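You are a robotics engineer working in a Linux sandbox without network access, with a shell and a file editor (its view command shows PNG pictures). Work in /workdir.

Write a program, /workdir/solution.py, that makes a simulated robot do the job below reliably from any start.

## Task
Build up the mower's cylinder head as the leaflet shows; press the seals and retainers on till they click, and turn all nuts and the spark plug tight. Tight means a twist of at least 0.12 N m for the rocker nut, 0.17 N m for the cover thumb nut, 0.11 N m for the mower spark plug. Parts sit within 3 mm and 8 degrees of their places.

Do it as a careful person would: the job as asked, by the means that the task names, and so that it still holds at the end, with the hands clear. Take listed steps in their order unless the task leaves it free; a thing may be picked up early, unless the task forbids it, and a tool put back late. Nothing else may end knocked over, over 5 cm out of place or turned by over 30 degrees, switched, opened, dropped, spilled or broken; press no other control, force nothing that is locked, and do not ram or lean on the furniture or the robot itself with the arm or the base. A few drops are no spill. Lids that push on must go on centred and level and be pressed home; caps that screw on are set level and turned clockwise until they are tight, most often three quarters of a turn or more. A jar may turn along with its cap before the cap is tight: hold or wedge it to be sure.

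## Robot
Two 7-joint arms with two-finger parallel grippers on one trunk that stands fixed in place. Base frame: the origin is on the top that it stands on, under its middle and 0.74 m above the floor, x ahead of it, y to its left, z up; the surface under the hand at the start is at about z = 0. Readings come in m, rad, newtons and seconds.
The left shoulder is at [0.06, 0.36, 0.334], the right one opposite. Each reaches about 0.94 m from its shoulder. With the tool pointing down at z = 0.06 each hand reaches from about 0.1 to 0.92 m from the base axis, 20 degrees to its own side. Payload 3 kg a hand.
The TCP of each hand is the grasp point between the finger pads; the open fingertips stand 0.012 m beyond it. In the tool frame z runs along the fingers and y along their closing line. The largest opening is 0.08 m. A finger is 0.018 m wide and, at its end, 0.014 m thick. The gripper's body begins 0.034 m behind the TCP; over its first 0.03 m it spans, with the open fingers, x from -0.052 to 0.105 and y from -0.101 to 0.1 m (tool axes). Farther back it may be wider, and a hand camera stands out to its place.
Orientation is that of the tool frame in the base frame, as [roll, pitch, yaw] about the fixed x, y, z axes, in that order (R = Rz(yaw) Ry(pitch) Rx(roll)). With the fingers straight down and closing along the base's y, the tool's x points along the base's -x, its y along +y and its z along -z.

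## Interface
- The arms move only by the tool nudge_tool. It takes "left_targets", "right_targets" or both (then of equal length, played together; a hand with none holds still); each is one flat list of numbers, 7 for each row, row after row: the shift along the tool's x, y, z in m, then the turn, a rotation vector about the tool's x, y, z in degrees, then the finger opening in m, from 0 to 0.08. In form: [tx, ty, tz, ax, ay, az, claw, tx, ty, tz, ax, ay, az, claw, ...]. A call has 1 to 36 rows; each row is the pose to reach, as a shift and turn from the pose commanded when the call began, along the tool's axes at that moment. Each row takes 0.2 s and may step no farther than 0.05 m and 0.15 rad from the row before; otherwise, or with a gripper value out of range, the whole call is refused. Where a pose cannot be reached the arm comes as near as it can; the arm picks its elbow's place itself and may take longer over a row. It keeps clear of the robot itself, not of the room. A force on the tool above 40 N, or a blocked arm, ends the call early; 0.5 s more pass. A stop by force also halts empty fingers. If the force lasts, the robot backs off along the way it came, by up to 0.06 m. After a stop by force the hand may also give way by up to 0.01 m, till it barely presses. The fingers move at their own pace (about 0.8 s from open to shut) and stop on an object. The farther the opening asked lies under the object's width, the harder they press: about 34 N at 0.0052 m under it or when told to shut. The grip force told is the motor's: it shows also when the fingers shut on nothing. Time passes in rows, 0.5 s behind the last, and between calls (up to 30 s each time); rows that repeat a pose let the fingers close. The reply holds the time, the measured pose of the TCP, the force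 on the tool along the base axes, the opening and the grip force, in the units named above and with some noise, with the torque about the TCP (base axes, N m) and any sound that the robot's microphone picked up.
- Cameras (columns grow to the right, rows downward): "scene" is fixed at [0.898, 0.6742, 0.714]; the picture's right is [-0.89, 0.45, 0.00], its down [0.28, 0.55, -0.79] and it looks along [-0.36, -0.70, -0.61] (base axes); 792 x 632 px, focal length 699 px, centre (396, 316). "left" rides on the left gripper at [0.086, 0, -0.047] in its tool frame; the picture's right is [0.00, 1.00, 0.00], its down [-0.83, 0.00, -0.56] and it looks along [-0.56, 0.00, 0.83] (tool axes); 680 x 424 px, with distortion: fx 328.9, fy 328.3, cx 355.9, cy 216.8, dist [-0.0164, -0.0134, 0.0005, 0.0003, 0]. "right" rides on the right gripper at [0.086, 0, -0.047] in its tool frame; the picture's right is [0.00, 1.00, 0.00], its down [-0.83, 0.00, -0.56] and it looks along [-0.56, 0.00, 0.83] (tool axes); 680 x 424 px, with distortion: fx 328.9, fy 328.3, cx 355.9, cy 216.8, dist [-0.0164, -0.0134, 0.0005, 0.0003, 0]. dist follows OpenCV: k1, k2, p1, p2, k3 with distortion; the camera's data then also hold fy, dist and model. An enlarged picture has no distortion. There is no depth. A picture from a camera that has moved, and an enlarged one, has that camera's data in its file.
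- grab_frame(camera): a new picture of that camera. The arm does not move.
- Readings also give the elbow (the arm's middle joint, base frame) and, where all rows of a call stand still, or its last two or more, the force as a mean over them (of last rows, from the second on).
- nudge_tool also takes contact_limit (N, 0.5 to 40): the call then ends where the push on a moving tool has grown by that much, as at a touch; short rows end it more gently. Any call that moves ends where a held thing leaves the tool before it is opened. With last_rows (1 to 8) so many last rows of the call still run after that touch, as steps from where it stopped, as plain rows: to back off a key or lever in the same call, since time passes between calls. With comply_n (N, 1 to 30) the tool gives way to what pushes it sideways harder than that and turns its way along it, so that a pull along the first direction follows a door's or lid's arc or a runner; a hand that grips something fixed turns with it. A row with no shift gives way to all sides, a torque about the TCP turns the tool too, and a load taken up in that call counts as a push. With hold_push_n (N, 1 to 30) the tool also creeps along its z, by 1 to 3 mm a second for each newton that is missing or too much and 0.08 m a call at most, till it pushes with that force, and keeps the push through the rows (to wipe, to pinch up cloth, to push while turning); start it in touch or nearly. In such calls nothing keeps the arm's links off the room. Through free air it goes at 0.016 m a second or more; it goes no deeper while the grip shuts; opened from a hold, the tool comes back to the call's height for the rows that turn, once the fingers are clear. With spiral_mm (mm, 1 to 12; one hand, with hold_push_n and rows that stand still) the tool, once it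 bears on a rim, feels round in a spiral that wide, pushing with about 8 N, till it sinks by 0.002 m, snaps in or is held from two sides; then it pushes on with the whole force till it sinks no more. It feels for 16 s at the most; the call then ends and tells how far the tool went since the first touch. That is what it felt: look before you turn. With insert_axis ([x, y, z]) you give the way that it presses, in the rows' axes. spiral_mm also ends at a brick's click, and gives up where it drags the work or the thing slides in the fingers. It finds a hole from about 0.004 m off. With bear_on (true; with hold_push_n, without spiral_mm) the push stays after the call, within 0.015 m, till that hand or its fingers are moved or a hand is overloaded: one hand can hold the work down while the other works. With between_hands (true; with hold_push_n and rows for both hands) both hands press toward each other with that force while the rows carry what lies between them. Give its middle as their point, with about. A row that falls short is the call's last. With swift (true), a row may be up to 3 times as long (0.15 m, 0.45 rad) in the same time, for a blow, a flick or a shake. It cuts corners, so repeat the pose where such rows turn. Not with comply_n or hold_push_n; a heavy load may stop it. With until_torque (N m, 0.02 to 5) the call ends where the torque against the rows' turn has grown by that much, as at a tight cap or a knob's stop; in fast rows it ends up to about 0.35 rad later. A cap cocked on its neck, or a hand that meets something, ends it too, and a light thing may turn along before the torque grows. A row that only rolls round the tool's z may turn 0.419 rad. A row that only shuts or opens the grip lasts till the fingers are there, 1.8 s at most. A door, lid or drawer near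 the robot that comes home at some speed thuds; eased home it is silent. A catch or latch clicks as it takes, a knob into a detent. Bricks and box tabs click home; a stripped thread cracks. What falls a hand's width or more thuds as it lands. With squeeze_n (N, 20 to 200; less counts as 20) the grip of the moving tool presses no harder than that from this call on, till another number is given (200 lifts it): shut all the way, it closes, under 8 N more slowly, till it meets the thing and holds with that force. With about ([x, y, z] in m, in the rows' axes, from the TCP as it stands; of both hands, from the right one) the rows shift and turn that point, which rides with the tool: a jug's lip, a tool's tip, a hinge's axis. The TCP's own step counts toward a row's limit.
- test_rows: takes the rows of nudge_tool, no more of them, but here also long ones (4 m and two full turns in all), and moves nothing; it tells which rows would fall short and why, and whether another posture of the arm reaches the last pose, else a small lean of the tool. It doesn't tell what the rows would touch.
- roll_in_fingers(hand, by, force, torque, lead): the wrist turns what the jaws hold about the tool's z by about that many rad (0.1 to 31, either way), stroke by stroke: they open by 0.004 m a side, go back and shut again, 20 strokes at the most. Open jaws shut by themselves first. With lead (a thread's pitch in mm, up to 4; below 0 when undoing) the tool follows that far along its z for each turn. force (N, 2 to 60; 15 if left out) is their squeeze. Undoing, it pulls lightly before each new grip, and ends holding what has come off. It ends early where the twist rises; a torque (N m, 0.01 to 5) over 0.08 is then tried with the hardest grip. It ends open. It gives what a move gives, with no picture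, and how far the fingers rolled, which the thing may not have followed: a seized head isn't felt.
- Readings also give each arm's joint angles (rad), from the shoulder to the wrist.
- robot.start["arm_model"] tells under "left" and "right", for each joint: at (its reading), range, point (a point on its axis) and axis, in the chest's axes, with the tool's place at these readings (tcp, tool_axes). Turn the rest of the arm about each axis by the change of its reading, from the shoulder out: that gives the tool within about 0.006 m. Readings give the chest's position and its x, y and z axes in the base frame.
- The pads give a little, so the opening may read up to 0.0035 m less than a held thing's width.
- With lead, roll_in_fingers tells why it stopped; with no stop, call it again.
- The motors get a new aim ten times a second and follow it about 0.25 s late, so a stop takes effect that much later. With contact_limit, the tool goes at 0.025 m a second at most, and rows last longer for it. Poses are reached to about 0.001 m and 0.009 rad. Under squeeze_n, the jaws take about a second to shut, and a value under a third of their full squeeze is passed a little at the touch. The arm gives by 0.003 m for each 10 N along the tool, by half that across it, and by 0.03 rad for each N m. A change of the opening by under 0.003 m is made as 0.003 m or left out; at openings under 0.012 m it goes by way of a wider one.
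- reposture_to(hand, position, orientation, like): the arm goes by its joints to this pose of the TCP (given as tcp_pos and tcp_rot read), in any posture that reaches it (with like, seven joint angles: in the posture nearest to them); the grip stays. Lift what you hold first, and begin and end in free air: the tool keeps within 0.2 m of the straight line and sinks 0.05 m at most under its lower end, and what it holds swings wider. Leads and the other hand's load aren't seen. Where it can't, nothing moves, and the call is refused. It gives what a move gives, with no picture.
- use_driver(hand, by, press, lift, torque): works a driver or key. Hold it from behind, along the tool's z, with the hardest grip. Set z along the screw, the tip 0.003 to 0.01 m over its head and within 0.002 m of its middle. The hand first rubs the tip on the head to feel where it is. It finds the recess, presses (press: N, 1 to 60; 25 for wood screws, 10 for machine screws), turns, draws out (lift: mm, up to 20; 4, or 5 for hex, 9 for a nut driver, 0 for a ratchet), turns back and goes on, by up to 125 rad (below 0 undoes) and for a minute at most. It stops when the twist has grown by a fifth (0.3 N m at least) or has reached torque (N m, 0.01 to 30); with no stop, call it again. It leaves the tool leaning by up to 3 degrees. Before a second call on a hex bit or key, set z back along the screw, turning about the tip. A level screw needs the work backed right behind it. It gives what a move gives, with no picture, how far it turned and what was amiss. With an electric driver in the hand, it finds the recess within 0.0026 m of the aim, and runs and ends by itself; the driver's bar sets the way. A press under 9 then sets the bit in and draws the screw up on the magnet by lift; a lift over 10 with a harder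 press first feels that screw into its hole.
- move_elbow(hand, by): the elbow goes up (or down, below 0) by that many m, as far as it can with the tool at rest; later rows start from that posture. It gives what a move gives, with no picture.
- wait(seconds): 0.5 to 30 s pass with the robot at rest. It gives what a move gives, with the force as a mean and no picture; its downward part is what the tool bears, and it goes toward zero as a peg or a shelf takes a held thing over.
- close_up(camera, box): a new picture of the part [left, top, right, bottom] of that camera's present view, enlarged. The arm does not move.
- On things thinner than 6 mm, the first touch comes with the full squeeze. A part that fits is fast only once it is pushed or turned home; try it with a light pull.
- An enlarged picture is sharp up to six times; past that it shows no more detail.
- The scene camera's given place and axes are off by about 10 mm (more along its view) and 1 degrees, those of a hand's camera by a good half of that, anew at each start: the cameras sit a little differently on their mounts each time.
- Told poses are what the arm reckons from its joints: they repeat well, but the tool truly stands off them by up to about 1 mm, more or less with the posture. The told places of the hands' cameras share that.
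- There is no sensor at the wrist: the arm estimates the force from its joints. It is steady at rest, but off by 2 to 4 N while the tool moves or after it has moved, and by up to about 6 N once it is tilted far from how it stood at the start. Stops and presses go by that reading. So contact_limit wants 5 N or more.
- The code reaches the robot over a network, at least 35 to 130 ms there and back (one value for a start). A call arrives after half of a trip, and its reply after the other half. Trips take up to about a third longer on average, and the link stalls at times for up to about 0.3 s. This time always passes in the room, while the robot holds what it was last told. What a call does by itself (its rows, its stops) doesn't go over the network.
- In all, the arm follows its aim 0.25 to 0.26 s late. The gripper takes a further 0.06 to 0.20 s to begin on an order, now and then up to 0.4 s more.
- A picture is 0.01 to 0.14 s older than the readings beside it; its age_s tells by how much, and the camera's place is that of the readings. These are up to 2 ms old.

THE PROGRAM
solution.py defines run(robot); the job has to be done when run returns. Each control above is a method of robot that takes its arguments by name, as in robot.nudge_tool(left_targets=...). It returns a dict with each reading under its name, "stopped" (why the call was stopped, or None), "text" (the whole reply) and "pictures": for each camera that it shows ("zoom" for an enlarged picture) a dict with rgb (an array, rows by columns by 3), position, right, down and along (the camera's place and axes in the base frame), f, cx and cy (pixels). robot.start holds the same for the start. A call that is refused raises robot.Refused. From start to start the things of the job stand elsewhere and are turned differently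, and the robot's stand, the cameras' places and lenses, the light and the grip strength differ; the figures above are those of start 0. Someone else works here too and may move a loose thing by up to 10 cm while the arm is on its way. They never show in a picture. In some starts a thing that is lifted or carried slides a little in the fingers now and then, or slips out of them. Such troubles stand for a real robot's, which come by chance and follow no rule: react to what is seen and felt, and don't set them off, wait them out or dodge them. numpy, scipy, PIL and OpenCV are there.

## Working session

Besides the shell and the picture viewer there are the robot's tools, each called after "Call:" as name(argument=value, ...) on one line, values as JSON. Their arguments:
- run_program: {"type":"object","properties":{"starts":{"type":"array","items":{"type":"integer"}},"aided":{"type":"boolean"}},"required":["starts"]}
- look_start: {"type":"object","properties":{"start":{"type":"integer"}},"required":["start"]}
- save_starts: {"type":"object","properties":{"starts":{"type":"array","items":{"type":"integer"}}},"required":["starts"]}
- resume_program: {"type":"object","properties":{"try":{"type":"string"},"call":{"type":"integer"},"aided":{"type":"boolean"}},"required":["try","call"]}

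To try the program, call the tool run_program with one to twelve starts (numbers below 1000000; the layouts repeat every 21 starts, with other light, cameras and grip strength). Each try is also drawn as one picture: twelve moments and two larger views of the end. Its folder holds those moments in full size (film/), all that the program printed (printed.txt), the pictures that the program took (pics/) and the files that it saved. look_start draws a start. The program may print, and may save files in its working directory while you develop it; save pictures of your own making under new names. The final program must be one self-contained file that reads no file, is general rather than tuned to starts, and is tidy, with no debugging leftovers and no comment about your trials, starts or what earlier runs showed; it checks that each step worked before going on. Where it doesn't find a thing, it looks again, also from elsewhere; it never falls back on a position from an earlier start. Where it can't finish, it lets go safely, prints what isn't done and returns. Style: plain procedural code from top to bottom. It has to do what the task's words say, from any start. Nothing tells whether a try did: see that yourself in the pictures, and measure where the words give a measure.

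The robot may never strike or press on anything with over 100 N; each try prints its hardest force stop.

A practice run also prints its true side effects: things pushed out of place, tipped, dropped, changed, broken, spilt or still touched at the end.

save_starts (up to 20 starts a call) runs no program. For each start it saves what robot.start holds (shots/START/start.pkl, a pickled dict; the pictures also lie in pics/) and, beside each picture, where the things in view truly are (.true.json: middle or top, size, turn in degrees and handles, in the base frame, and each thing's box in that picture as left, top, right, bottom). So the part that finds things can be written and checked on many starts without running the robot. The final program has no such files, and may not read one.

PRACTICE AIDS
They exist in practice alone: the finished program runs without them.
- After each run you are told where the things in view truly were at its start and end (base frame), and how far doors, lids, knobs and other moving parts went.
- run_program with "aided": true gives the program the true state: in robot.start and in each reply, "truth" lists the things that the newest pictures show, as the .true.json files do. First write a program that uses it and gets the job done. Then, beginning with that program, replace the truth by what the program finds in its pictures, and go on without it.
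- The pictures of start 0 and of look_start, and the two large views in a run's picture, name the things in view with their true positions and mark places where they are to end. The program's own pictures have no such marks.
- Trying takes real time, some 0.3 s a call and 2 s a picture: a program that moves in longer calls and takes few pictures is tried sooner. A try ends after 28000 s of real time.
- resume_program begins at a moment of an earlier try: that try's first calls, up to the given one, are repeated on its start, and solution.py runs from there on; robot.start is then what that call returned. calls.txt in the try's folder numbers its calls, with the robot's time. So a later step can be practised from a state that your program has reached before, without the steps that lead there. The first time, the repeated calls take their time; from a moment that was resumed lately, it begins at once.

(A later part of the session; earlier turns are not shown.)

```bash
cd /workdir; cat devrun.py build.sh; cat harness.py; cat mock.py; cat brief.py showfit.py; ls; ls runs | tail -20
```

```text
import sys; sys.path.insert(0,'/workdir')
import harness, shutil
def run(robot):
    shutil.copy('/workdir/prog.py','prog.py'); P=harness.load('prog.py'); robot=harness.Logged(robot); harness.attach(P,robot); P.run(robot)
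#!/bin/sh
cd /workdir; cat src/[a-z]_*.py > prog.py; cp devrun.py solution.py; python3 -m pyflakes prog.py 2>/dev/null | grep -v "'note'\|'seen'"; python3 -c "import prog"
"""Development only: wraps the robot so that replies are logged, and replays such logs."""
import pickle, time, cv2, numpy as np, importlib.util, sys, os, traceback
def load(path='/workdir/prog.py'):
    spec=importlib.util.spec_from_file_location('prog',path); m=importlib.util.module_from_spec(spec); spec.loader.exec_module(m); return m
def pack(r):
    r=dict(r)
    if r.get('pictures'):
        r['pictures']={k:dict(p,rgb=cv2.imencode('.png',np.ascontiguousarray(p['rgb']))[1]) for k,p in r['pictures'].items()}
    return r
def unpack(r):
    r=dict(r)
    if r.get('pictures'): r['pictures']={k:dict(p,rgb=cv2.imdecode(p['rgb'],1)) for k,p in r['pictures'].items()}
    return r
class Logged:
    def __init__(s,robot):
        s._r=robot; s.start=robot.start; s.Refused=robot.Refused; s._f=open('replies.pkl','wb'); s.n=0; s.clock=0; s.last=robot.start
        pickle.dump(('start',{},pack(robot.start)),s._f)
    def __getattr__(s,name):
        def f(**kw):
            try: r=getattr(s._r,name)(**kw)
            except s.Refused as e:
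                pickle.dump((name,kw,{'refused':str(e)}),s._f); s._f.flush(); raise
            s.n+=1; s.clock=r.get('clock',s.clock); s.last=r
            pickle.dump((name,kw,pack(r)),s._f); s._f.flush(); return r
        return f
def records(d):
    f=open(os.path.join(d,'replies.pkl'),'rb')
    while True:
        try: yield pickle.load(f)
        except EOFError: return
class End(BaseException): pass
class Replay:
    class Refused(Exception): pass
    def __init__(s,d):
        s._it=records(d); s.start=unpack(next(s._it)[2]); s.n=0; s.clock=0; s.last=s.start
    def __getattr__(s,name):
        def f(**kw):
            try: n,k,r=next(s._it)
            except StopIteration: raise End('log ends')
            if n!=name: raise End(f'diverged at call {s.n+1}: log has {n}, program asks {name}')
            if 'refused' in r: raise s.Refused(r['refused'])
            s.n+=1; s.clock=r.get('clock',s.clock); s.last=unpack(r); return s.last
        return f
def overlay(P,shot,kind,frame,others=(),text='',k=1):
    im=cv2.resize(np.ascontiguousarray(shot['rgb'][:,:,::-1]),None,fx=k,fy=k,interpolation=cv2.INTER_CUBIC) if k!=1 else np.ascontiguousarray(shot['rgb'][:,:,::-1])
    pts,al,w=P.outline(shot,kind,frame,others)
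    if len(pts):
        px,n=P.drawn(shot,frame,pts,al); off,tr=P.nearest_edges(shot,px,n,2.5)
        for a,o,t in zip(px,off,tr): cv2.circle(im,tuple(int(round(q)) for q in (a+.5)*k-.5),2,(0,255,0) if t>0 and abs(o)<2 else (0,0,255),-1)
    cv2.putText(im,text,(4,22),0,0.75,(0,255,255),2)
    return im
def mont(ims,cols,path,sc=1):
    ims=[cv2.resize(i,None,fx=sc,fy=sc,interpolation=cv2.INTER_AREA) for i in ims]
    h=max(i.shape[0] for i in ims); w=max(i.shape[1] for i in ims)
    M=np.zeros((-(-len(ims)//cols)*h,cols*w,3),np.uint8)
    for k,i in enumerate(ims): M[k//cols*h:k//cols*h+i.shape[0],k%cols*w:k%cols*w+i.shape[1]]=i
    cv2.imwrite(path,M)
NAMES={'seal':'stem seal','spring':'valve spring','retainer':'spring retainer','plate':'guide plate','rocker':'rocker arm','rocker nut':'rocker nut','pushrod':'pushrod','gasket':'cork gasket','cover':'rocker cover','thumb nut':'cover thumb nut','plug':'spark plug'}
def _truth(s,kind,every=False):
    return [([round(c*1000) for c in t['centre']],t['yaw'],t['tilt'],[round(c*1000) for c in t['foot_top_z']]) for t in s.last.get('truth') or [] if NAMES[kind] in t['name'] and (every or t['centre'][2]>.06)]
Logged.truth=_truth; Replay.truth=_truth
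def fmt(x):
    if isinstance(x,np.ndarray): return '['+' '.join(f'{v:.1f}' for v in x.ravel())+']'
    if isinstance(x,(float,np.floating)): return f'{x:.2f}'
    if isinstance(x,list) and x and isinstance(x[0],(float,np.floating)): return '['+' '.join(f'{v:.2f}' for v in x)+']'
    return str(x)
def attach(P,robot,log='log.txt',fits='fits.pkl'):
    f=open(log,'w'); g=open(fits,'wb'); t0=time.time()
    def note(*a): f.write(f'{robot.n:4d} {robot.clock:6.0f} {time.time()-t0:5.0f} '+' '.join(fmt(x) for x in a)+'\n'); f.flush()
    def seen(tag,shot,kind,frame,match,others,guess,extra=''):
        note(tag,kind,match,frame[:3,3]-guess[:3,3],extra)
        pickle.dump(dict(tag=tag,kind=kind,frame=frame,match=match,guess=guess,others=[dict(kind=o['kind'],pose=o['pose']) for o in others],mount=dict(P.state['mount']),head=dict(P.state['head']),shot={k:v for k,v in shot.items() if k in('hand','opening','tool','call','f','fy','cx','cy','dist')}),g); g.flush()
    P.note=note; P.seen=seen
def fits(P,d):
    """the logged fits of a run, with their pictures"""
    F=[]; g=open(os.path.join(d,'fits.pkl'),'rb')
    while True:
        try: F.append(pickle.load(g))
        except EOFError: break
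    want={f['shot']['call'] for f in F}; pics={}; n=0
    for name,kw,r in records(d):
        if name=='start' or 'refused' in r: continue
        n+=1
        if n in want: pics[n]=list(r['pictures'].values())[0]['rgb']
    for f in F: f['png']=pics[f['shot']['call']]; f['dir']=d
    return F
def shot_of(P,f):
    s=dict(f['shot']); s['rgb']=cv2.imdecode(f['png'],1); s['smooth']=cv2.GaussianBlur(s['rgb'].astype(np.float32),(0,0),1.); P.state['mount']=dict(f['mount']); P.state['head']=f['head']; return s
"""dry run without vision: kinematic mock, truth layouts"""
import harness,pickle,json,glob,sys,numpy as np,time,traceback
from numpy.linalg import inv,norm
from scipy.spatial.transform import Rotation as Rot
def layout(P,s):
    T={}
    for f in glob.glob(f'shots/{s}/pics/*.true.json'):
        for t in json.load(open(f))['things']: T[(t['name'],*t['centre'][:2])]=t
    return list(T.values())
class Mock:
    class Refused(Exception): pass
    def __init__(s,P,start): s.P=P; s.start=start; s.n=0; s.clock=0; s.T={h:P.pose(*np.multiply(start[h+'_tcp_pos'],1000),*np.degrees(start[h+'_tcp_rot'])[::-1]) for h in P.HANDS}; s.w={h:80 for h in P.HANDS}; s.kind=None; s.low=[]
    def truth(s,*a): return ''
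    def reply(s,**k):
        r=dict(stopped=None,heard='snap' if s.kind in('seal','retainer') else None); r.update(k)
        for h in s.T: r.update({h+'_tcp_pos':s.T[h][:3,3]/1000,h+'_tcp_rot':Rot.from_matrix(s.T[h][:3,:3]).as_euler('xyz'),h+'_gripper_width':s.w[h]/1000,h+'_ft_force':[0,0,0],h+'_moment':[0,0,.2*(s.asked==0)],h+'_grasp_force':0})
        return r
    asked=1
    def wait(s,seconds): s.clock+=seconds; return s.reply()
    def nudge_tool(s,**k):
        P=s.P; s.n+=1; stop=None
        for h in P.HANDS:
            if h+'_targets' not in k: continue
            R=np.reshape(k[h+'_targets'],(-1,7)); assert len(R)<=36,len(R); T0=s.T[h]; last=np.eye(4); s.clock+=.6+.2*len(R)
            for r in R:
                M=P.small([*r[:3]*1000,*r[3:6]]); d=inv(last)@M; a=P.turn_of(d); last=M
                assert norm(d[:3,3])<=50 and norm(a)<=(24.006 if norm(a[:2])<1e-6 else 8.59),(d[:3,3],a); assert 0<=r[6]<=.08
                s.T[h]=T0@M; s.asked=r[6]; s.w[h]=r[6]*1000 or P.PARTS[s.kind]['width']
                if abs(P.wrist_roll(h,s.T[h]))>166: s.low.append(('roll',s.kind,round(P.wrist_roll(h,s.T[h]))))
                if P.stretch(h,s.T[h])>790: s.low.append(('stretch',s.kind,round(P.stretch(h,s.T[h]))))
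                if h in P.state['head'] and s.T[h][2,3]<300:
                    O=[o for o in P.obstacles(h) if not(o['kind']==s.kind and norm(o['pose'][:2,3]-s.T[h][:2,3])<70) and o['kind']!='board']
                    g=P.clearance(P.apply(s.T[h],np.vstack([P.skin(P.fingers(s.w[h]),8),P.PALM[::3]])),O) if s.check else 9
                    if g<.5: s.low.append(('hit',s.kind,tuple((s.T[h][:3,3]/10).round()*10)))
            if k.get('contact_limit')==7: stop='touch'
        return s.reply(stopped=stop)
def go(s,verbose=False,check=False):
    P=harness.load(); S=P.state; start=pickle.load(open(f'shots/{s}/start.pkl','rb')); m=Mock(P,start); m.check=check; ev=[]
    P.note=lambda *a: (print(m.n,round(m.clock),*[harness.fmt(x) for x in a]) if verbose else None, ev.append(a) if a[0] in('make room','put down','TROUBLE') else 0, setattr(m,'kind',a[1]) if a[0] in('make room','plan') else 0); P.seen=lambda *a:0
    K={v:k for k,v in harness.NAMES.items()}; L=layout(P,s)
    def survey():
        g=[t for t in L if t['name']=='cork gasket'][0]; hy=HEADY[s]
        for h in P.HANDS: S['head'][h]=P.pose(415,hy,85)
        S['fixed'].append(dict(kind='leaflet',pose=P.pose(290,-50,0,0,63)))
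        for t in L:
            k=K.get(t['name']); c=np.array(t['centre'])*1000
            if k in P.LOOKS:
                f=P.pose(c[0],c[1],P.LOOKS[k][1],t['yaw']-(0 if k=='rocker' else 90)); th=dict(kind=k,pose=f,sure=.9); S['things']+=[th]+P.belongings(th)
        R=sorted([np.array(t['centre'])*1000 for t in L if t['name']=='pushrod'],key=lambda c:c[1]); d=(R[1]-R[0])/norm(R[1]-R[0]); c=R[0]+49.5*d
        th=dict(kind='rack',pose=P.pose(c[0],c[1],0,np.degrees(np.arctan2(-d[0],d[1]))),sure=.9); S['things']+=[th]+P.belongings(th)
        S['things'].append(dict(kind='thumb nut',pose=P.pose(600,hy-110,0),sure=.9))
    P.survey=survey; P.scan=lambda s:0; P.picture=lambda h,p=None:dict(tool=P.tcp(h),hand=h); P.fit=lambda shots,kind,g,*a,**k:(g,.9); P.in_view=lambda *a:True
    m.grab_frame=lambda camera:m.reply()
    t=time.process_time(); P.run(m); print(s,'calls',m.n,'clock',round(m.clock),'cpu',round(time.process_time()-t),[[harness.fmt(x) for x in e] for e in ev],sorted(set(m.low))[:12])
HEADY={}
for s in range(20):
    L=layout(None,s); HEADY[s]=140 if s==15 else 40 if s in (1,2,3,5,7) else -60
if __name__=='__main__':
    for s in sys.argv[2:]:
        try: go(int(s),'v' in sys.argv[1],'c' in sys.argv[1])
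        except Exception: traceback.print_exc()
import sys,re
def brief(d,lo=0,hi=1e9,full=False):
    out=''
    for l in open(d+'/log.txt'):
        n,c,w,t=l.rstrip().split(None,3); n=int(n); a=t.split()
        if not lo<=n<=hi: continue
        if a[0]=='STEP': out+=f'\n{n} {c}s {" ".join(a[1:-4])}:'; continue
        f=re.findall(r'-?\d+\.\d+',t)
        if a[0] in('scan','plan','both','hover','touch'): 
            if full: out+=f' |{t}'
            continue
        if a[0] in('above','before'): out+=f' {a[0][0]}{f[0][1:] if f[0]!="1.00" else 1}'+(f'({",".join(f[1:4])})' if max(abs(float(x)) for x in f[1:4])>1.5 else '')
        elif a[0] in('in','seated'): out+=f' {"h" if a[0]=="in" else "S"}{f[0][1:]}'+(f'({",".join(f[1:4])})' if max(abs(float(x)) for x in f[1:4])>.9 else '')+(f'<{",".join(f[4:7])}>' if len(f)>6 and max(abs(float(x)) for x in f[4:7])>1.9 else '')
        elif a[0]=='shut': out+=f' w{float(f[0]):.1f}'
        elif a[0]=='lowered': out+=f' v{float(f[0]):.1f}'
        elif a[0]=='spiral': out+=f' @{float(f[0]):.1f}({f[1]},{f[2]})'
        elif a[0]=='pressed': out+=f' P{a[1][0]}{f[0]}/{float(f[3]):.0f}N'
        elif a[0]=='twist': out+=f' t{f[0].replace("0.",".")}'
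        elif a[0]=='pull': out+=f' pull{a[1][0]}{f[2]}'
        elif a[0]=='!':
            if 'it sank and bears' not in t and t.strip()!='! nudge_tool snap None': out+=f' [!{n} {t[13:110]}]'
        elif a[0]=='DONE': out+=' ok'
        else: out+=f' [{n} {t[:230]}]'
    print('==',d,out)
if __name__=='__main__':
    ds=[a for a in sys.argv[1:] if '_' in a]; r=[int(a) for a in sys.argv[1:] if a.isdigit()]
    for d in ds: brief(d if d.startswith('runs') else 'runs/'+d,*r,full='-f' in sys.argv)
import harness,sys,numpy as np,cv2
P=harness.load(); P.state.update(mount={},head={})
def show(F,path='pics/a.png',cols=4,sc=.7):
    ims=[harness.overlay(P,harness.shot_of(P,f),f['kind'],f['frame'],f['others'],f"{f['dir'][-3:]} {f['shot']['call']} {f['tag']} {f['kind']} {f['match']:.2f}") for f in F]; harness.mont(ims,cols,path,sc)
if __name__=='__main__':
    F=[]
    for a in sys.argv[1:]:
        d,sel=a.split(':'); sel=sel.split(',')
        F+=[f for f in harness.fits(P,'runs/'+d) if f['kind'].replace(' ','') in sel or str(f['shot']['call']) in sel]
    show(F[:20])
__pycache__
brief.py
build.sh
cal.pkl
cal0.py
cal1.py
cal2.py
cstat.py
dev.py
devrun.py
dims.py
geo.py
harness.py
mock.py
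mont.py
pics
pr.sh
prog.py
runs
shots
showfit.py
showlog.py
solution.py
src
start0
t1.py
t2.py
t3.py
vis.py
012_start0
013_start0
014_start0
015_start0
015_start1
015_start2
015_start3
015_start4
015_start5
016_start0
017_start0
018_start0
019_start2
019_start5
019_start7
019_start9
020_start1
020_start2
020_start5
020_start9
```

```bash
cd /workdir; python brief.py 020_start1 | cut -c1-200 | head -330
```

```text
== runs/020_start1  [3 head 0.62] [22 calibrated right [415.5 40.7 84.5] 0.23 0.95] [45 calibrated left [415.3 39.8 85.8] 0.12 0.96] [49 leaflet [297.2 -34.0 0.8] 5.25 0.93]
49 74s seal: a.98 b.95 w13.5 h.81 h.88 v7.9 PT-0.91/22N S.91 ok
83 119s seal: a1 b.96 w13.5 h.90 h.98 v36.5 v36.4 @7.6(-0.1,0.4) PT-0.71/22N S.96 ok
119 162s spring: a1 b.75 w23.1 h.62 h.65 v2.1 S.74(0.3,-0.2,1.4) ok
141 190s spring: a1 b.72 w23.7 h.61 h.59 v1.6 S.74(-0.0,0.3,1.5) ok
160 216s retainer: a1 b.95 w23.4 h.85 h.84 v42.8 v33.7 @29.2(0.1,0.4) PT0.19/14N S.90 ok
192 257s retainer: a1 b.98 w22.9 h.84 h.84 v29.5 PT0.09/20N S.90 ok
226 296s plate: a.98 b.84 w5.2 h.87 h.88 v4.5 S.86<-0.3,2.0,-0.6> ok
244 318s pushrod: a.95(2.0,1.2,0.1) b1(-2.6,-0.9,0.1) w5.2 h.88(1.6,-0.7,0.8) h.78(-1.8,-0.4,0.1) v-49.3 S.00(-0.1,-0.5,2.4) [263 DOUBT pushrod [([439, 66, 82], 150.0, 0, [35, 129])]]
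263 343s pushrod: a.97(2.0,1.0,0.1) b.97(-2.7,-0.7,0.1) w4.9 h.98(0.8,-1.0,1.0) h.85(-2.1,-0.2,0.0) v-49.4 S.97(-0.1,-0.2,2.1) ok
285 371s rocker: a1 b.96 w20.8 h.96 h.99 v39.0 S.93 ok
307 398s rocker: a1 b.86 w20.8 h.90 h.95 v54.2 v39.2 S.94 ok
329 425s rocker nut: a.83 b.76 w16.9 h.71 h.64 v60.8 pullT0.0 t-.08 t-.07 t-.09 t.06 t.06 t-.06 t-.05 t-.02 t.01 [401 screwed rocker nut 14 0] S.82 ok
403 587s rocker nut: a.75 b.78 w16.4 h.71 h.67 v60.6 pullT0.0 t.11 t.14 t-.02 t.05 t-.08 t-.07 t-.11 t-.11 t-.12 [465 screwed rocker nut 14 0] S.81 ok
467 741s gasket: a1 b.76 w10.9 h.90 h.67(0.2,-0.1,-1.4) S.84(0.5,-0.4,2.7)<-2.3,0.3,0.1> [488 DOUBT gasket [([415, 40, 87], -90.0, 0, [85, 89])]]
488 770s cover: a.96 b.98 w25.2 h.95 h.92 v4.5 S.90 ok
510 801s thumb nut: a.56 b.81 w21.6 h.89 h.87 v16.0 pullT0.0 t.01 t.11 t-.03 t-.02 t-.03 t.05 t-.01 t.02 t.02 t.10 t.11 t.11 t.17 t.14 t-.06 t.03 t.05 t.03 t.01 t-.01 t.01 t-.07 t.16 t.05 t.17 t.06 t.
693 1087s thumb nut: a.54 b.73 w21.6 h.88 h.84 v16.3 pullT0.0 t-.03 t-.02 t.00 t-.02 t-.02 t-.02 t-.03 t.06 t.04 t.03 t.11 t-.02 t.04 t.03 t.04 t.05 t.05 t.09 t.09 t-.02 t-.10 t.02 t.06 t.05 t.01 t-.1
839 1334s plug: a.68 b.51 w12.2 h.62(1.1,-1.2,1.1) h.57(1.0,0.0,1.0) v-29.0 pullT0.0 t.08 t-.07 t-.01 t.13 t.14 t.00 t.03 t.06 t.09 t.07 t.06 t.01 t.10 t.14 t.08 t.05 t.09 t.06 t.10 t.12 t.07 t.12 t.0
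```

```bash
cd /workdir; ls -la runs/020_start1 | head -30; tail -5 runs/020_start1/printed.txt; grep -n "twist" runs/020_start1/log.txt | cut -c1-170 | sed -n '1,200p' | awk '{print $1,$2,$5,$6,$7,$8,$9,$10,$11,$12,$13,$14,$15,$16,$17,$18,$19,$20,$21}' | sed -n '1,18p;19,52p' 
```

```text
total 46036
drwxr-xr-x  5 agent agent     4096 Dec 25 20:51 .
drwxr-xr-x 32 agent agent     4096 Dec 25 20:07 ..
drwxr-xr-x  2 agent agent     4096 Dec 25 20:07 __pycache__
-rw-r--r--  1 agent agent    22726 Jan  1  1970 calls.txt
drwxr-xr-x  2 agent agent     4096 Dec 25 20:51 film
-rw-r--r--  1 agent agent  1119820 Jan  1  1970 film.png
-rw-r--r--  1 agent agent   290399 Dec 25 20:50 fits.pkl
-rw-r--r--  1 agent agent    26782 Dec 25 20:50 log.txt
drwxr-xr-x  2 agent agent    12288 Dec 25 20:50 pics
-rw-r--r--  1 agent agent        0 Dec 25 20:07 printed.txt
-rw-r--r--  1 agent agent    59212 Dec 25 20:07 prog.py
-rw-r--r--  1 agent agent 45567281 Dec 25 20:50 replies.pkl
-rw-r--r--  1 agent agent      222 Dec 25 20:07 solution.py
180: 370 twist -0.08 -0.21 16.40 [([415, 66, 146], -119.0, 0, [139, 154])]      
181: 373 twist -0.07 -0.14 16.90 [([415, 66, 146], -133.0, 0, [139, 154])]      
182: 377 twist -0.09 -0.13 16.90 [([415, 66, 146], -134.0, 0, [139, 154])]      
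183: 381 twist 0.06 0.05 16.90 [([415, 66, 146], -135.0, 0, [139, 154])]      
184: 384 twist 0.06 -0.06 16.90 [([415, 66, 146], -135.0, 0, [139, 154])]      
185: 387 twist -0.06 -0.15 16.90 [([415, 66, 146], -136.0, 0, [139, 154])]      
186: 393 twist -0.05 -0.12 16.90 [([415, 66, 146], -137.0, 0, [139, 154])]      
187: 397 twist -0.02 -0.10 16.90 [([415, 66, 146], -137.0, 0, [139, 154])]      
188: 400 twist 0.01 -0.02 16.90 [([415, 66, 146], -138.0, 0, [139, 154])]      
204: 436 twist 0.11 -0.04 16.60 [([415, 14, 146], -156.0, 0, [139, 154]), ([415, 66, 146], -138.0, 0, [139,
205: 439 twist 0.14 0.05 16.40 [([415, 14, 146], -158.0, 0, [139, 154]), ([415, 66, 146], -138.0, 0, [139,
206: 442 twist -0.02 -0.13 16.40 [([415, 14, 146], -159.0, 0, [139, 154]), ([415, 66, 146], -138.0, 0, [139,
207: 445 twist 0.05 0.05 16.40 [([415, 14, 146], -161.0, 0, [139, 154]), ([415, 66, 146], -138.0, 0, [139,
208: 451 twist -0.08 -0.08 16.40 [([415, 14, 146], -163.0, 0, [139, 154]), ([415, 66, 146], -138.0, 0, [139,
209: 455 twist -0.07 -0.21 16.40 [([415, 14, 146], -164.0, 0, [139, 154]), ([415, 66, 146], -138.0, 0, [139,
210: 458 twist -0.11 -0.25 16.40 [([415, 14, 146], -165.0, 0, [139, 154]), ([415, 66, 146], -138.0, 0, [139,
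211: 461 twist -0.11 -0.19 16.40 [([415, 14, 146], -165.0, 0, [139, 154]), ([415, 66, 146], -138.0, 0, [139,
212: 464 twist -0.12 -0.19 16.60 [([415, 14, 146], -165.0, 0, [139, 154]), ([415, 66, 146], -138.0, 0, [139,
253: 574 twist 0.01 0.07 21.60 [([415, -40, 110], -163.0, 0, [94, 126])]      
254: 578 twist 0.11 0.03 21.60 [([415, -40, 110], 126.0, 0, [94, 126])]      
255: 581 twist -0.03 -0.09 21.60 [([415, -40, 110], 57.0, 0, [94, 126])]      
256: 584 twist -0.02 0.00 21.60 [([415, -40, 110], -13.0, 0, [94, 126])]      
257: 587 twist -0.03 -0.01 21.60 [([415, -40, 109], -83.0, 0, [93, 125])]      
258: 590 twist 0.05 0.02 21.30 [([415, -40, 109], -153.0, 0, [93, 125])]      
259: 593 twist -0.01 -0.06 21.60 [([415, -40, 109], 136.0, 0, [93, 125])]      
260: 598 twist 0.02 -0.01 21.30 [([415, -40, 109], 75.0, 0, [93, 125])]      
261: 601 twist 0.02 -0.03 21.30 [([415, -40, 109], 61.0, 0, [93, 125])]      
262: 604 twist 0.10 0.10 21.30 [([415, -40, 109], 51.0, 0, [93, 125])]      
263: 610 twist 0.11 0.10 21.30 [([415, -40, 109], 49.0, 0, [93, 125])]      
264: 614 twist 0.11 0.12 21.30 [([415, -40, 109], 48.0, 0, [93, 125])]      
265: 617 twist 0.17 0.08 21.30 [([415, -40, 109], 48.0, 0, [93, 125])]      
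266: 623 twist 0.14 0.16 21.30 [([415, -40, 109], 48.0, 0, [93, 125])]      
267: 627 twist -0.06 0.07 21.80 [([415, -40, 109], 43.0, 0, [93, 125])]      
268: 631 twist 0.03 0.02 21.30 [([415, -40, 109], 44.0, 0, [93, 125])]      
269: 637 twist 0.05 -0.05 21.60 [([415, -40, 109], 44.0, 0, [93, 125])]      
270: 640 twist 0.03 -0.01 21.30 [([415, -40, 109], 44.0, 0, [93, 125])]      
271: 646 twist 0.01 -0.01 21.60 [([415, -40, 109], 44.0, 0, [93, 125])]      
272: 650 twist -0.01 -0.07 21.30 [([415, -40, 109], 44.0, 0, [93, 125])]      
273: 653 twist 0.01 0.00 21.30 [([415, -40, 109], 43.0, 0, [93, 125])]      
274: 657 twist -0.07 0.00 21.30 [([415, -40, 109], 43.0, 0, [93, 125])]      
275: 660 twist 0.16 0.20 21.30 [([415, -40, 109], 43.0, 0, [93, 125])]      
276: 665 twist 0.05 0.03 21.30 [([415, -40, 109], 43.0, 0, [93, 125])]      
277: 669 twist 0.17 0.15 21.30 [([415, -40, 109], 43.0, 0, [93, 125])]      
278: 675 twist 0.06 0.16 21.30 [([415, -40, 109], 43.0, 0, [93, 125])]      
279: 679 twist 0.00 0.00 21.30 [([415, -40, 109], 43.0, 0, [93, 125])]      
280: 684 twist -0.03 0.00 21.30 [([415, -40, 109], 43.0, 0, [93, 125])]      
281: 687 twist -0.04 -0.04 21.30 [([415, -40, 109], 43.0, 0, [93, 125])]      
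282: 690 twist 0.16 0.10 21.30 [([415, -40, 109], 43.0, 0, [93, 125])]      
298: 749 twist -0.03 -0.09 21.30 [([415, -40, 109], 43.0, 0, [93, 125])]      
299: 752 twist -0.02 -0.10 21.30 [([415, -40, 109], 43.0, 0, [93, 125])]      
300: 755 twist 0.00 -0.04 21.10 [([415, -40, 109], 43.0, 0, [93, 125])]      
301: 758 twist -0.02 -0.07 21.30 [([415, -40, 109], 43.0, 0, [93, 125])]      
```

```bash
cd /workdir; for d in runs/*; do n=$(grep -c until_torque $d/calls.txt 2>/dev/null); m=$(grep -c roll_in $d/calls.txt 2>/dev/null); echo -n "$d:$n/$m "; done; echo; head -5 runs/020_start1/calls.txt; ls runs/016_start0 runs/018_start0; cat dev.py | head -120
```

```text
runs/002_start0:0/0 runs/003_start0:0/0 runs/004_start0:0/0 runs/005_start0:0/0 runs/006_start0:0/0 runs/007_start0:0/0 runs/008_start0:0/0 runs/009_start0:0/0 runs/010_start0:0/0 runs/011_start0:0/5 runs/012_start0:0/5 runs/013_start0:0/5 runs/014_start0:0/5 runs/015_start0:0/0 runs/015_start1:0/0 runs/015_start2:0/0 runs/015_start3:0/0 runs/015_start4:0/0 runs/015_start5:0/0 runs/016_start0:0/0 runs/017_start0:0/0 runs/018_start0:0/1 runs/019_start2:0/0 runs/019_start5:0/0 runs/019_start7:0/0 runs/019_start9:0/0 runs/020_start1:0/0 runs/020_start2:0/0 runs/020_start5:0/0 runs/020_start9:0/0 
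1 2.4 s nudge_tool
2 4.7 s nudge_tool
3 4.8 s grab_frame
4 8.1 s nudge_tool
5 11.2 s nudge_tool
runs/016_start0:
calls.txt
film
film.png
log.pkl
pics
printed.txt
solution.py

runs/018_start0:
calls.txt
film
film.png
log.pkl
pics
printed.txt
solution.py
import numpy as np, pickle, time, cv2
from scipy.spatial.transform import Rotation as Rot
R0=np.diag([-1.,1,-1])
class S: robot=None; last={}; log=[]
def init(robot):
    S.robot=robot; S.last=dict(robot.start); S.log=[]
def call(name,**kw):
    t=time.time()
    r=getattr(S.robot,name)(**kw)
    S.last.update({k:v for k,v in r.items() if k!='pictures'})
    r['wall']=time.time()-t
    return r
def pose(h):
    return np.array(S.last[h+'_tcp_pos']), Rot.from_euler('xyz',S.last[h+'_tcp_rot']).as_matrix()
def ori(yaw=0,tilt=0,side=0):
    return Rot.from_euler('z',yaw,degrees=True).as_matrix()@R0@Rot.from_euler('yx',[tilt,side],degrees=True).as_matrix()
def goto(h,p,R=None,w=None,step=0.045,hold=0,**kw):
    p0,Rc=pose(h)
    if R is None: R=Rc
    if w is None: w=S.last[h+'_gripper_width']
    d=Rc.T@(np.array(p)-p0); rv=Rot.from_matrix(Rc.T@R).as_rotvec()
    n=int(max(1,np.ceil(np.linalg.norm(d)/step),np.ceil(np.linalg.norm(rv)/0.14)))
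    rows=[]
    for i in list(range(1,n+1))+[n]*hold:
        rows+=[float(x) for x in list(d*i/n)+list(np.degrees(rv)*i/n)+[min(0.08,w)]]
    return call('nudge_tool',**{h+'_targets':rows},**kw)
def view(h,target,dist,yaw,tilt,side=0,w=0.08):
    R=ori(yaw,tilt,side)
    cam=np.array(target)-R@np.array([-0.56,0,0.83])*dist
    return goto(h,cam-R@np.array([0.086,0,-0.047]),R,w)
def zoom(cam,box):
    return call('close_up',camera=cam,box=[float(b) for b in box])['pictures']['zoom']
def brief(r,h='left'):
    return ' '.join(f'{k.replace(h+"_","")}={r[k]}' for k in r if k in('clock','stopped') or (k.startswith(h) and 'elbow' not in k and 'joint' not in k))+f' wall={r["wall"]:.1f}'
def snap(h,box=None,tag=''):
    p=call('grab_frame',camera=h)['pictures'][h] if box is None else zoom(h,box)
    p=dict(p); p['tcp'],p['R']=pose(h); p['tag']=tag; p['hand']=h; p['w']=S.last[h+'_gripper_width']; p['q']=S.last[h+'_joint angles']
    S.log.append(p); return p
def box(c,v,k):
    c=min(max(c,340/k),680-340/k); v=min(max(v,212/k),424-212/k); return [max(0,c-340/k),max(0,v-212/k),min(680,c+340/k),min(424,v+212/k)]
def settle(t=0.5): return call('wait',seconds=t)
def save(): pickle.dump(S.log,open('log.pkl','wb'))
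def rz(a):
    c,s=np.cos(a),np.sin(a); return np.array([[c,-s,0],[s,c,0],[0,0,1.]])
SKIP=('text','truth','pictures','wall','clock','chest position','chest axes','mean force')
def show(t,r,h='left'):
    ex={k:v for k,v in r.items() if k not in SKIP and not k.startswith(('left_','right_')) and 'joints allow' not in k and v is not None}
    print(t,r['clock'],(np.array(r[h+'_tcp_pos'])*1000).round(1),r[h+'_tcp_rot'],'F',r[h+'_ft_force'],'M',r[h+'_moment'],'w',r[h+'_gripper_width'],r[h+'_grasp_force'],ex or '')
    return r
def rel(h,d,w,n=1,hold=0,**kw):
    R=pose(h)[1]; d=R.T@np.array(d,float); rows=[]
    for i in list(range(1,n+1))+[n]*hold: rows+=[float(x) for x in d*i/n]+[0,0,0,w]
    return call('nudge_tool',**{h+'_targets':rows},**kw)
def exact(h,p,R,w,tol=0.0003):
    for i in range(3):
        r=goto(h,p,R,w,hold=2)
        if np.linalg.norm(pose(h)[0]-p)<tol: break
    return r
H0=np.array([.41583,-.06012,.0855]); HY=0.005
def hp(u,v,z): return H0+rz(HY)@np.array([u,v,z])
def truth(names):
    T=call('grab_frame',camera='scene')['truth']
    for t in T:
        if any(n in t['name'] for n in names): print('   truth',t['name'],t['centre'],t['yaw'],t['tilt'],t['foot_top_z'])
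def pick(h,xy,ztip,yaw,wopen,wshut=0.0,tag='',**kw):
    R=ori(yaw); p=np.array([xy[0],xy[1],ztip+0.012])
    goto(h,[*pose(h)[0][:2],0.22],None,None); goto(h,[xy[0],xy[1],0.22],R,wopen); goto(h,p+[0,0,.04],R,wopen); show('down',exact(h,p,R,wopen),h)
    snap(h,box(345,340,2.6),tag+' open')
    show('shut',rel(h,[0,0,0],wshut,hold=4,**kw),h)
    snap(h,box(345,340,2.6),tag+' shut')
    show('lift',rel(h,[0,0,0.2-ztip],wshut,n=6),h)
def setdown(h,uv,zentry,zseat,tip,yaw,wopen,tag,w=0.0,lim=6):
    R=ori(yaw); off=tip+0.012
    goto(h,hp(*uv,.13+max(0,off-.03)),R,w)
    show('hover',exact(h,hp(*uv,zentry+off+.004),R,w),h); snap(h,box(345,340,2.6),tag+' hover')
    d=zentry+.004-zseat+0.003
    r=show('desc',rel(h,[0,0,-d],w,n=int(d/.005)+1,contact_limit=lim),h); print('   bottom at',round((pose(h)[0][2]-H0[2]-off)*1000,1)); snap(h,box(345,340,2.6),tag+' desc')
    if pose(h)[0][2]-H0[2]-off>zseat+.004:
        show('spiral',rel(h,[0,0,0],w,n=3,hold_push_n=8,spiral_mm=3),h); print('   bottom at',round((pose(h)[0][2]-H0[2]-off)*1000,1))
    if wopen: show('open',rel(h,[0,0,0],wopen,hold=2),h)
def press(h,uv,ztop,yaw,tag,w=0.009):
    R=ori(yaw)
    goto(h,hp(*uv,ztop+.012+.005),R); exact(h,hp(*uv,ztop+.012+.005),R,w); 
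    show('touch',rel(h,[0,0,-.015],w,n=4,contact_limit=6),h); print('   top at',round((pose(h)[0][2]-H0[2]-.012)*1000,1)); snap(h,box(345,340,2.6),tag+' touch')
    for i in range(12):
        r=show('press',rel(h,[0,0,-.0016],w,n=1,hold=1),h)
        if r.get('heard') or r['stopped'] or r[h+'_ft_force'][2]>33: break
    show('up',rel(h,[0,0,.07],w,n=3),h)
def turn(h,deg,w,n=1,hold=0,dz=0,pre=0,**kw):
    rows=[]
    for i in [0]*pre+list(range(1,n+1))+[n]*hold: rows+=[0,0,dz*i/n,0,0,deg*i/n,w]
    return call('nudge_tool',**{h+'_targets':[float(x) for x in rows]},**kw)
def tr(name,h='left',zmin=.06):
    T=call('grab_frame',camera=h)['truth']
    return [(t['yaw'],t['foot_top_z'][0]) for t in T if name in t['name'] and t['centre'][2]>zmin]
def sh(t,r,x='',h='left'):
    print(t,r['clock'],(np.array(r[h+'_tcp_pos'])*1000).round(1),'yaw %.1f'%((np.degrees(r[h+'_tcp_rot'][2]))%360-180),'q7',r[h+'_joint angles'][6],'F',r[h+'_ft_force'],'M',r[h+'_moment'],'w',r[h+'_gripper_width'],r.get('heard',''),(r['stopped'] or '')[:70],x,'wall %.1f'%r['wall'],flush=True)
    return r
def T(name,h='right'):
    return [(t['centre'],t['yaw'],t['tilt'],t['foot_top_z']) for t in call('grab_frame',camera=h)['truth'] if name in t['name'] and t['centre'][2]>.045]
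def path(h,poses,**kw):
    p0,R0_=pose(h); rows=[]
    for p,R,w in poses: rows+=[*(R0_.T@(p-p0)),*np.degrees(Rot.from_matrix(R0_.T@R).as_rotvec()),w]
    return call('nudge_tool',**{h+'_targets':[float(x) for x in rows]},**kw)
```

```bash
cd /workdir; for r in 011 013 014 016 017 018; do echo "=== $r"; grep -n "until_torque\|roll_in" runs/${r}_start0/solution.py | cut -c1-200; done; echo; grep -i "torque\|roll\|tight" runs/01[1-8]_start0/printed.txt | cut -c1-260 | head -50
```

```text
=== 011
9:            r=show('roll',call('roll_in_fingers',hand=h,by=12.56,force=15,torque=0.2,lead=1.0)); print(r['wall'])
=== 013
14:                sh(f'free until {lim} {n}',turn(h,60,.03,n=n,until_torque=lim))
=== 014
=== 016
=== 017
12:            sh('probe',turn(h,s*80,.03,n=20,until_torque=.4),h=h); goto(h,p,ori(90),.03)
=== 018
32:                    turn(h,0,w); r=turn(h,70,w,n=n,until_torque=X); o.append((bool(r['stopped']),r['right_moment'][2]))
35:        r=call('roll_in_fingers',hand=h,by=1.0,force=60,torque=.2,lead=1.0); show('roll',r,h); print(T('thumb'))

runs/011_start0/printed.txt:roll 388.2 [415.  -86.1 159.6] [-3.126, 0.004, 0.012] F [-1.6, -0.3, 0.5] M [0.14, -0.18, 0.08] w 0.0276 0.1 {'stops so far': '2, the hardest at 40 N', 'fingers rolled': 12.566, 'strokes': 5}
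runs/011_start0/printed.txt:fingers rolled: 12.566
runs/011_start0/printed.txt:roll 437.7 [414.7 -86.7 158.2] [-3.119, 0.002, 0.012] F [-1.6, 0.1, -0.3] M [0.06, -0.13, 0.18] w 0.0276 0.0 {'stops so far': '2, the hardest at 40 N', 'fingers rolled': 12.566, 'strokes': 6}
runs/011_start0/printed.txt:roll 487.3 [414.8 -86.3 157. ] [-3.11, 0.011, 0.011] F [-2.5, 0.3, -2.6] M [0.17, -0.39, 0.1] w 0.0269 0.1 {'stops so far': '2, the hardest at 40 N', 'fingers rolled': 12.566, 'strokes': 6}
runs/011_start0/printed.txt:roll 541.4 [414.2 -86.6 161. ] [-3.098, 0.01, 0.01] F [-0.7, -0.3, -0.3] M [0.26, -0.15, 0.11] w 0.028 0.0 {'stops so far': '2, the hardest at 40 N', 'fingers rolled': 12.566, 'strokes': 6}
runs/011_start0/printed.txt:roll 596.0 [415.3 -87.1 163.8] [-3.094, 0.014, 0.011] F [-2.2, -1.8, -0.2] M [0.42, -0.37, 0.14] w 0.0276 0.1 {'stops so far': '2, the hardest at 40 N', 'fingers rolled': 12.566, 'strokes': 6}
runs/013_start0/printed.txt:free until 0.08 3 608.7 [416.6 -85.6 155.2] yaw -29.9 q7 0.483 F [-1.1, -0.5, -0.6] M [0.23, -0.04, 0.13] w 0.0308  stopped in row 3 (left hand): the torque grew by the amount asked; the  wall 2.1
runs/013_start0/printed.txt:free until 0.08 12 614.0 [416.  -86.7 155.8] yaw -22.4 q7 0.611 F [-2.2, -0.7, -0.8] M [0.2, -0.34, -0.02] w 0.0308  stopped in row 11 (left hand): the torque grew by the amount asked; th  wall 3.4
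runs/013_start0/printed.txt:free until 0.12 12 623.6 [415.4 -86.2 155.3] yaw -29.4 q7 0.503 F [-2.0, -0.4, -0.7] M [0.2, -0.21, 0.19] w 0.0308  stopped in row 12 (left hand): the torque grew by the amount asked; th  wall 4.2
runs/017_start0/printed.txt:probe 111.2 [ 416.4 -143.2  131.1] yaw 37.5 q7 -0.119 F [-0.1, -0.4, 1.2] M [-0.09, -0.1, 0.0] w 0.0297  stopped in row 14 (right hand): the torque grew by the amount asked; t  wall 4.8
runs/017_start0/printed.txt:probe 118.5 [ 421.3 -145.2  131.4] yaw 161.1 q7 -2.304 F [1.3, -1.1, 1.6] M [-0.15, 0.14, -0.2] w 0.0294  stopped in row 19 (right hand): the torque grew by the amount asked; t  wall 7.4
runs/018_start0/printed.txt:roll 726.5 [ 414.9 -140.5  134.2] [3.137, -0.005, -1.995] F [-0.2, 0.4, 1.1] M [-0.09, -0.01, -0.02] w 0.0343 0.1 {'stops so far': '1, the hardest at 40 N', 'fingers rolled': 0.995, 'strokes': 2}
```

```bash
cd /workdir; cat runs/018_start0/solution.py | cut -c1-220; cut -c1-250 runs/018_start0/printed.txt | tail -40; ls runs/018_start0/pics | tail -20; cat runs/018_start0/calls.txt | awk 'NR%10==0' | tr '\n' ';'
```

```text
import sys; sys.path.insert(0,'/workdir')
from dev import *
import dev
def cone(h,p,a,b,tilt,w,step=8.4):
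    n=int(np.ceil(abs(b-a)/step)); return [(p,ori(a+(b-a)*i/n,tilt),w) for i in range(1,n+1)]
def run(robot):
    init(robot); h='left'
    try:
        settle(); print(T('spark',h),T('spark','scene'))
        p=pose(h)[0]; sh('first',path(h,cone(h,p,0,-40,35,0)),T('spark',h))
        a=-40
        for k in range(30):
            p=hp(.094,0,.0189-min(k*.0003,.008))
            if k%2: 
                path(h,[(p,ori(-40,35),.02)]); r0=path(h,cone(h,p,-40,50,35,.02,23),swift=True)
                r=path(h,[(p,ori(50,35),0)]+cone(h,p,50,-40,35,0))
            else: r=path(h,[(p,ori(-40,35),.02)]+cone(h,p,-40,50,35,.02)+[(p,ori(50,35),0)]+cone(h,p,50,-40,35,0))
            t=T('spark',h); sh(f's{k}',r,t)
            if k>3 and t and last and abs(t[0][1]-last[0][1])<5: break
            last=t
        path(h,[(p,ori(-40,35),.036)]); path(h,cone(h,p,-40,30,35,.036)); snap(h,box(345,300,1.8),'seated')
        q=hp(.094,0,-.008); sh('tohex',goto(h,q,ori(30,40),.036,step=.004,contact_limit=8)); snap(h,box(345,300,1.8),'hex')
        sh('shut',turn(h,0,0),T('spark',h)); snap(h,box(345,300,1.8),'hex')
        for a in range(30,-40,-5): sh('hex',path(h,cone(h,q,a,a-5,40,0)),T('spark',h))
        turn(h,0,.036); goto(h,q,ori(0,40),.036); rel(h,[.05,0,.1],.036,n=4); goto(h,[.45,.38,.35],ori(0))
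        h='right'; dev.H0[:]=[.41583,-.061,.085]
        goto(h,hp(0,-.08,.14),ori(125),.029); q=hp(0,-.08,.046); exact(h,q,ori(125),.029)
        for w in (.029,0):
            for X in (.12,.16,.2,.24,.28,.32):
                o=[]
                for n in (3,3,8):
                    turn(h,0,w); r=turn(h,70,w,n=n,until_torque=X); o.append((bool(r['stopped']),r['right_moment'][2]))
                    turn(h,0,.029); goto(h,q,ori(125),.029)
                print(w,X,o,T('thumb'),flush=True)
        r=call('roll_in_fingers',hand=h,by=1.0,force=60,torque=.2,lead=1.0); show('roll',r,h); print(T('thumb'))
    finally: save()
s20 419.0 [509.4 -60.3  98.6] yaw -40.0 q7 0.15 F [0.5, -2.6, 0.5] M [0.42, 0.12, 0.29] w 0.0123   [] wall 13.8
s21 426.2 [509.9 -60.7  98.9] yaw -40.0 q7 0.152 F [0.4, -2.7, 1.1] M [0.47, 0.05, 0.2] w 0.0119   [] wall 7.9
s22 432.3 [509.5 -60.4  98. ] yaw -39.8 q7 0.155 F [2.8, -6.6, 0.3] M [0.36, 0.08, 0.21] w 0.0123   [] wall 13.1
s23 440.1 [510.2 -61.1  98.1] yaw -39.7 q7 0.157 F [3.0, -4.5, 1.8] M [0.4, 0.0, 0.19] w 0.0119   [] wall 8.2
s24 446.1 [509.8 -60.7  97.6] yaw -39.8 q7 0.155 F [0.6, -6.1, 0.7] M [0.5, 0.17, 0.22] w 0.0123   [] wall 13.7
s25 452.7 [510.  -60.9  97.1] yaw -40.0 q7 0.154 F [-0.3, -3.8, 1.9] M [0.54, 0.03, 0.1] w 0.0123   [] wall 7.1
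s26 458.8 [509.1 -60.1  97.5] yaw -40.1 q7 0.154 F [-1.2, -3.8, 1.4] M [0.54, 0.0, 0.12] w 0.0123   [] wall 13.4
s27 464.8 [509.9 -60.9  97.1] yaw -40.6 q7 0.147 F [1.7, -5.4, 0.4] M [0.52, 0.02, 0.09] w 0.0123   [] wall 7.5
s28 470.8 [509.7 -60.8  97. ] yaw -39.6 q7 0.159 F [4.4, -5.8, -0.9] M [0.37, 0.19, 0.34] w 0.0123   [] wall 13.7
s29 476.6 [510.  -61.1  97.3] yaw -40.3 q7 0.159 F [0.0, -2.1, 1.7] M [0.44, -0.02, 0.23] w 0.0123   [] wall 7.3
tohex 482.1 [510.3 -60.1  77.6] yaw 30.2 q7 0.834 F [0.9, -0.6, 1.4] M [0.13, 0.03, 0.17] w 0.036    wall 3.3
shut 483.1 [509.9 -59.8  77.6] yaw 30.2 q7 0.834 F [-0.6, 1.1, 1.9] M [0.23, -0.01, 0.19] w 0.0231   [] wall 2.1
hex 484.1 [509.9 -59.8  77.6] yaw 25.2 q7 0.798 F [1.0, -0.4, 0.6] M [0.33, 0.01, 0.31] w 0.0231   [] wall 2.0
hex 484.9 [510.  -59.9  77.5] yaw 20.0 q7 0.763 F [-0.5, 1.1, 2.4] M [0.15, -0.01, 0.54] w 0.0231   [] wall 1.7
hex 485.8 [509.7 -59.9  77.8] yaw 14.7 q7 0.724 F [2.9, -1.9, -0.9] M [0.18, 0.07, 0.31] w 0.0231   [] wall 1.7
hex 486.6 [510.2 -59.9  77.8] yaw 9.9 q7 0.684 F [1.8, -3.3, 0.9] M [0.25, 0.0, 0.07] w 0.0227   [] wall 2.1
hex 487.5 [510.  -60.   77.8] yaw 5.0 q7 0.644 F [2.8, -4.4, 1.6] M [0.31, 0.02, 0.11] w 0.0224   [] wall 2.4
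hex 488.4 [509.7 -60.1  77.8] yaw -0.3 q7 0.595 F [3.8, -5.6, 1.6] M [0.41, 0.07, -0.09] w 0.0217   [] wall 2.0
hex 489.2 [509.8 -60.1  77.9] yaw -5.3 q7 0.548 F [3.3, -6.8, 1.0] M [0.35, -0.06, -0.08] w 0.021   [] wall 1.9
hex 490.1 [509.4 -60.2  77.8] yaw -9.9 q7 0.503 F [0.9, -5.1, 2.4] M [0.26, 0.13, 0.09] w 0.0203   [] wall 2.1
hex 491.0 [509.9 -60.3  77.8] yaw -14.4 q7 0.454 F [0.7, -8.3, 1.4] M [0.37, 0.09, 0.43] w 0.0203   [] wall 2.0
hex 491.9 [509.2 -60.2  77.7] yaw -19.9 q7 0.394 F [0.7, -11.1, 1.3] M [0.42, 0.0, 0.5] w 0.021   [] wall 2.0
hex 492.7 [509.5 -60.3  77.7] yaw -24.9 q7 0.337 F [-0.6, -9.6, 1.9] M [0.51, 0.17, 0.63] w 0.0217   [] wall 2.0
hex 493.6 [509.5 -60.4  77.6] yaw -30.1 q7 0.274 F [-0.5, -9.7, 2.7] M [0.29, -0.02, 0.62] w 0.0224   [] wall 1.8
hex 494.4 [509.5 -60.4  77.4] yaw -35.4 q7 0.209 F [-1.5, -13.1, 1.4] M [0.38, 0.01, 0.55] w 0.0227   [] wall 1.9
hex 495.3 [509.2 -59.9  77.3] yaw -40.4 q7 0.148 F [-0.8, -14.3, 1.2] M [0.47, 0.18, 0.43] w 0.0231   [] wall 1.8
0.029 0.12 [(False, 0.08), (True, -0.24), (True, 0.11)] [([0.415, -0.14, 0.109], 101.0, 0, [0.093, 0.125])]
0.029 0.16 [(True, 0.13), (False, -0.11), (True, 0.17)] [([0.415, -0.14, 0.109], 102.0, 0, [0.093, 0.125])]
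0.029 0.2 [(False, 0.05), (False, 0.0), (False, 0.05)] [([0.415, -0.14, 0.109], 102.0, 0, [0.093, 0.125])]
0.029 0.24 [(False, -0.03), (False, 0.06), (False, 0.03)] [([0.415, -0.14, 0.109], 103.0, 0, [0.093, 0.125])]
0.029 0.28 [(False, -0.18), (False, -0.03), (False, 0.05)] [([0.415, -0.14, 0.109], 104.0, 0, [0.093, 0.125])]
0.029 0.32 [(False, -0.06), (False, -0.07), (False, -0.11)] [([0.415, -0.14, 0.109], 104.0, 0, [0.093, 0.125])]
0 0.12 [(True, -0.04), (True, 0.09), (True, 0.08)] [([0.415, -0.14, 0.109], 104.0, 0, [0.093, 0.125])]
0 0.16 [(True, 0.03), (True, -0.05), (True, -0.08)] [([0.415, -0.14, 0.109], 105.0, 0, [0.093, 0.125])]
0 0.2 [(True, 0.05), (True, 0.03), (True, 0.04)] [([0.415, -0.14, 0.109], 103.0, 0, [0.093, 0.125])]
0 0.24 [(True, -0.02), (False, 0.05), (True, 0.04)] [([0.415, -0.14, 0.109], 100.0, 0, [0.093, 0.125])]
0 0.28 [(False, -0.03), (True, 0.07), (False, 0.08)] [([0.415, -0.14, 0.109], 95.0, 0, [0.093, 0.125])]
0 0.32 [(False, 0.08), (False, 0.03), (True, 0.14)] [([0.415, -0.14, 0.109], 92.0, 0, [0.093, 0.125])]
roll 726.5 [ 414.9 -140.5  134.2] [3.137, -0.005, -1.995] F [-0.2, 0.4, 1.1] M [-0.09, -0.01, -0.02] w 0.0343 0.1 {'stops so far': '1, the hardest at 40 N', 'fingers rolled': 0.995, 'strokes': 2}
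[([0.415, -0.14, 0.109], 91.0, 0, [0.093, 0.125])]
487_right.json
487_right.png
500_right.json
500_right.png
514_right.json
514_right.png
527_right.json
527_right.png
541_right.json
541_right.png
554_right.json
554_right.png
568_right.json
568_right.png
581_right.json
581_right.png
595_right.json
595_right.png
597_right.json
597_right.png
10 13.9 s nudge_tool;20 22.1 s grab_frame;30 30.2 s nudge_tool;40 36.1 s nudge_tool;50 44.2 s nudge_tool;60 51.5 s nudge_tool;70 57.8 s nudge_tool;80 68.7 s nudge_tool;90 78.5 s nudge_tool;100 89.1 s nudge_tool;110 100.6 s close_up;120 113.2 s nudge_tool;130 136.6 s grab_frame;140 157.5 s grab_frame;150 179.1 s grab_frame;160 201.0 s grab_frame;170 214.8 s grab_frame;180 228.1 s grab_frame;190 237.4 s nudge_tool;200 245.3 s nudge_tool;210 253.1 s nudge_tool;220 261.0 s nudge_tool;230 271.9 s nudge_tool;240 281.9 s nudge_tool;250 287.7 s nudge_tool;260 308.2 s nudge_tool;270 330.5 s nudge_tool;280 350.3 s nudge_tool;290 371.8 s nudge_tool;300 394.7 s nudge_tool;310 412.9 s nudge_tool;320 434.8 s nudge_tool;330 458.8 s nudge_tool;340 476.6 s nudge_tool;350 484.1 s nudge_tool;360 488.4 s nudge_tool;370 492.7 s nudge_tool;380 499.9 s nudge_tool;390 517.1 s nudge_tool;400 528.6 s nudge_tool;410 543.4 s nudge_tool;420 554.5 s nudge_tool;430 567.4 s nudge_tool;440 579.9 s nudge_tool;450 594.3 s grab_frame;460 607.5 s nudge_tool;470 619.3 s nudge_tool;480 629.8 s nudge_tool;490 640.5 s nudge_tool;500 652.6 s nudge_tool;510 666.1 s nudge_tool;520 679.3 s nudge_tool;530 694.7 s nudge_tool;540 711.6 s nudge_tool;
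```

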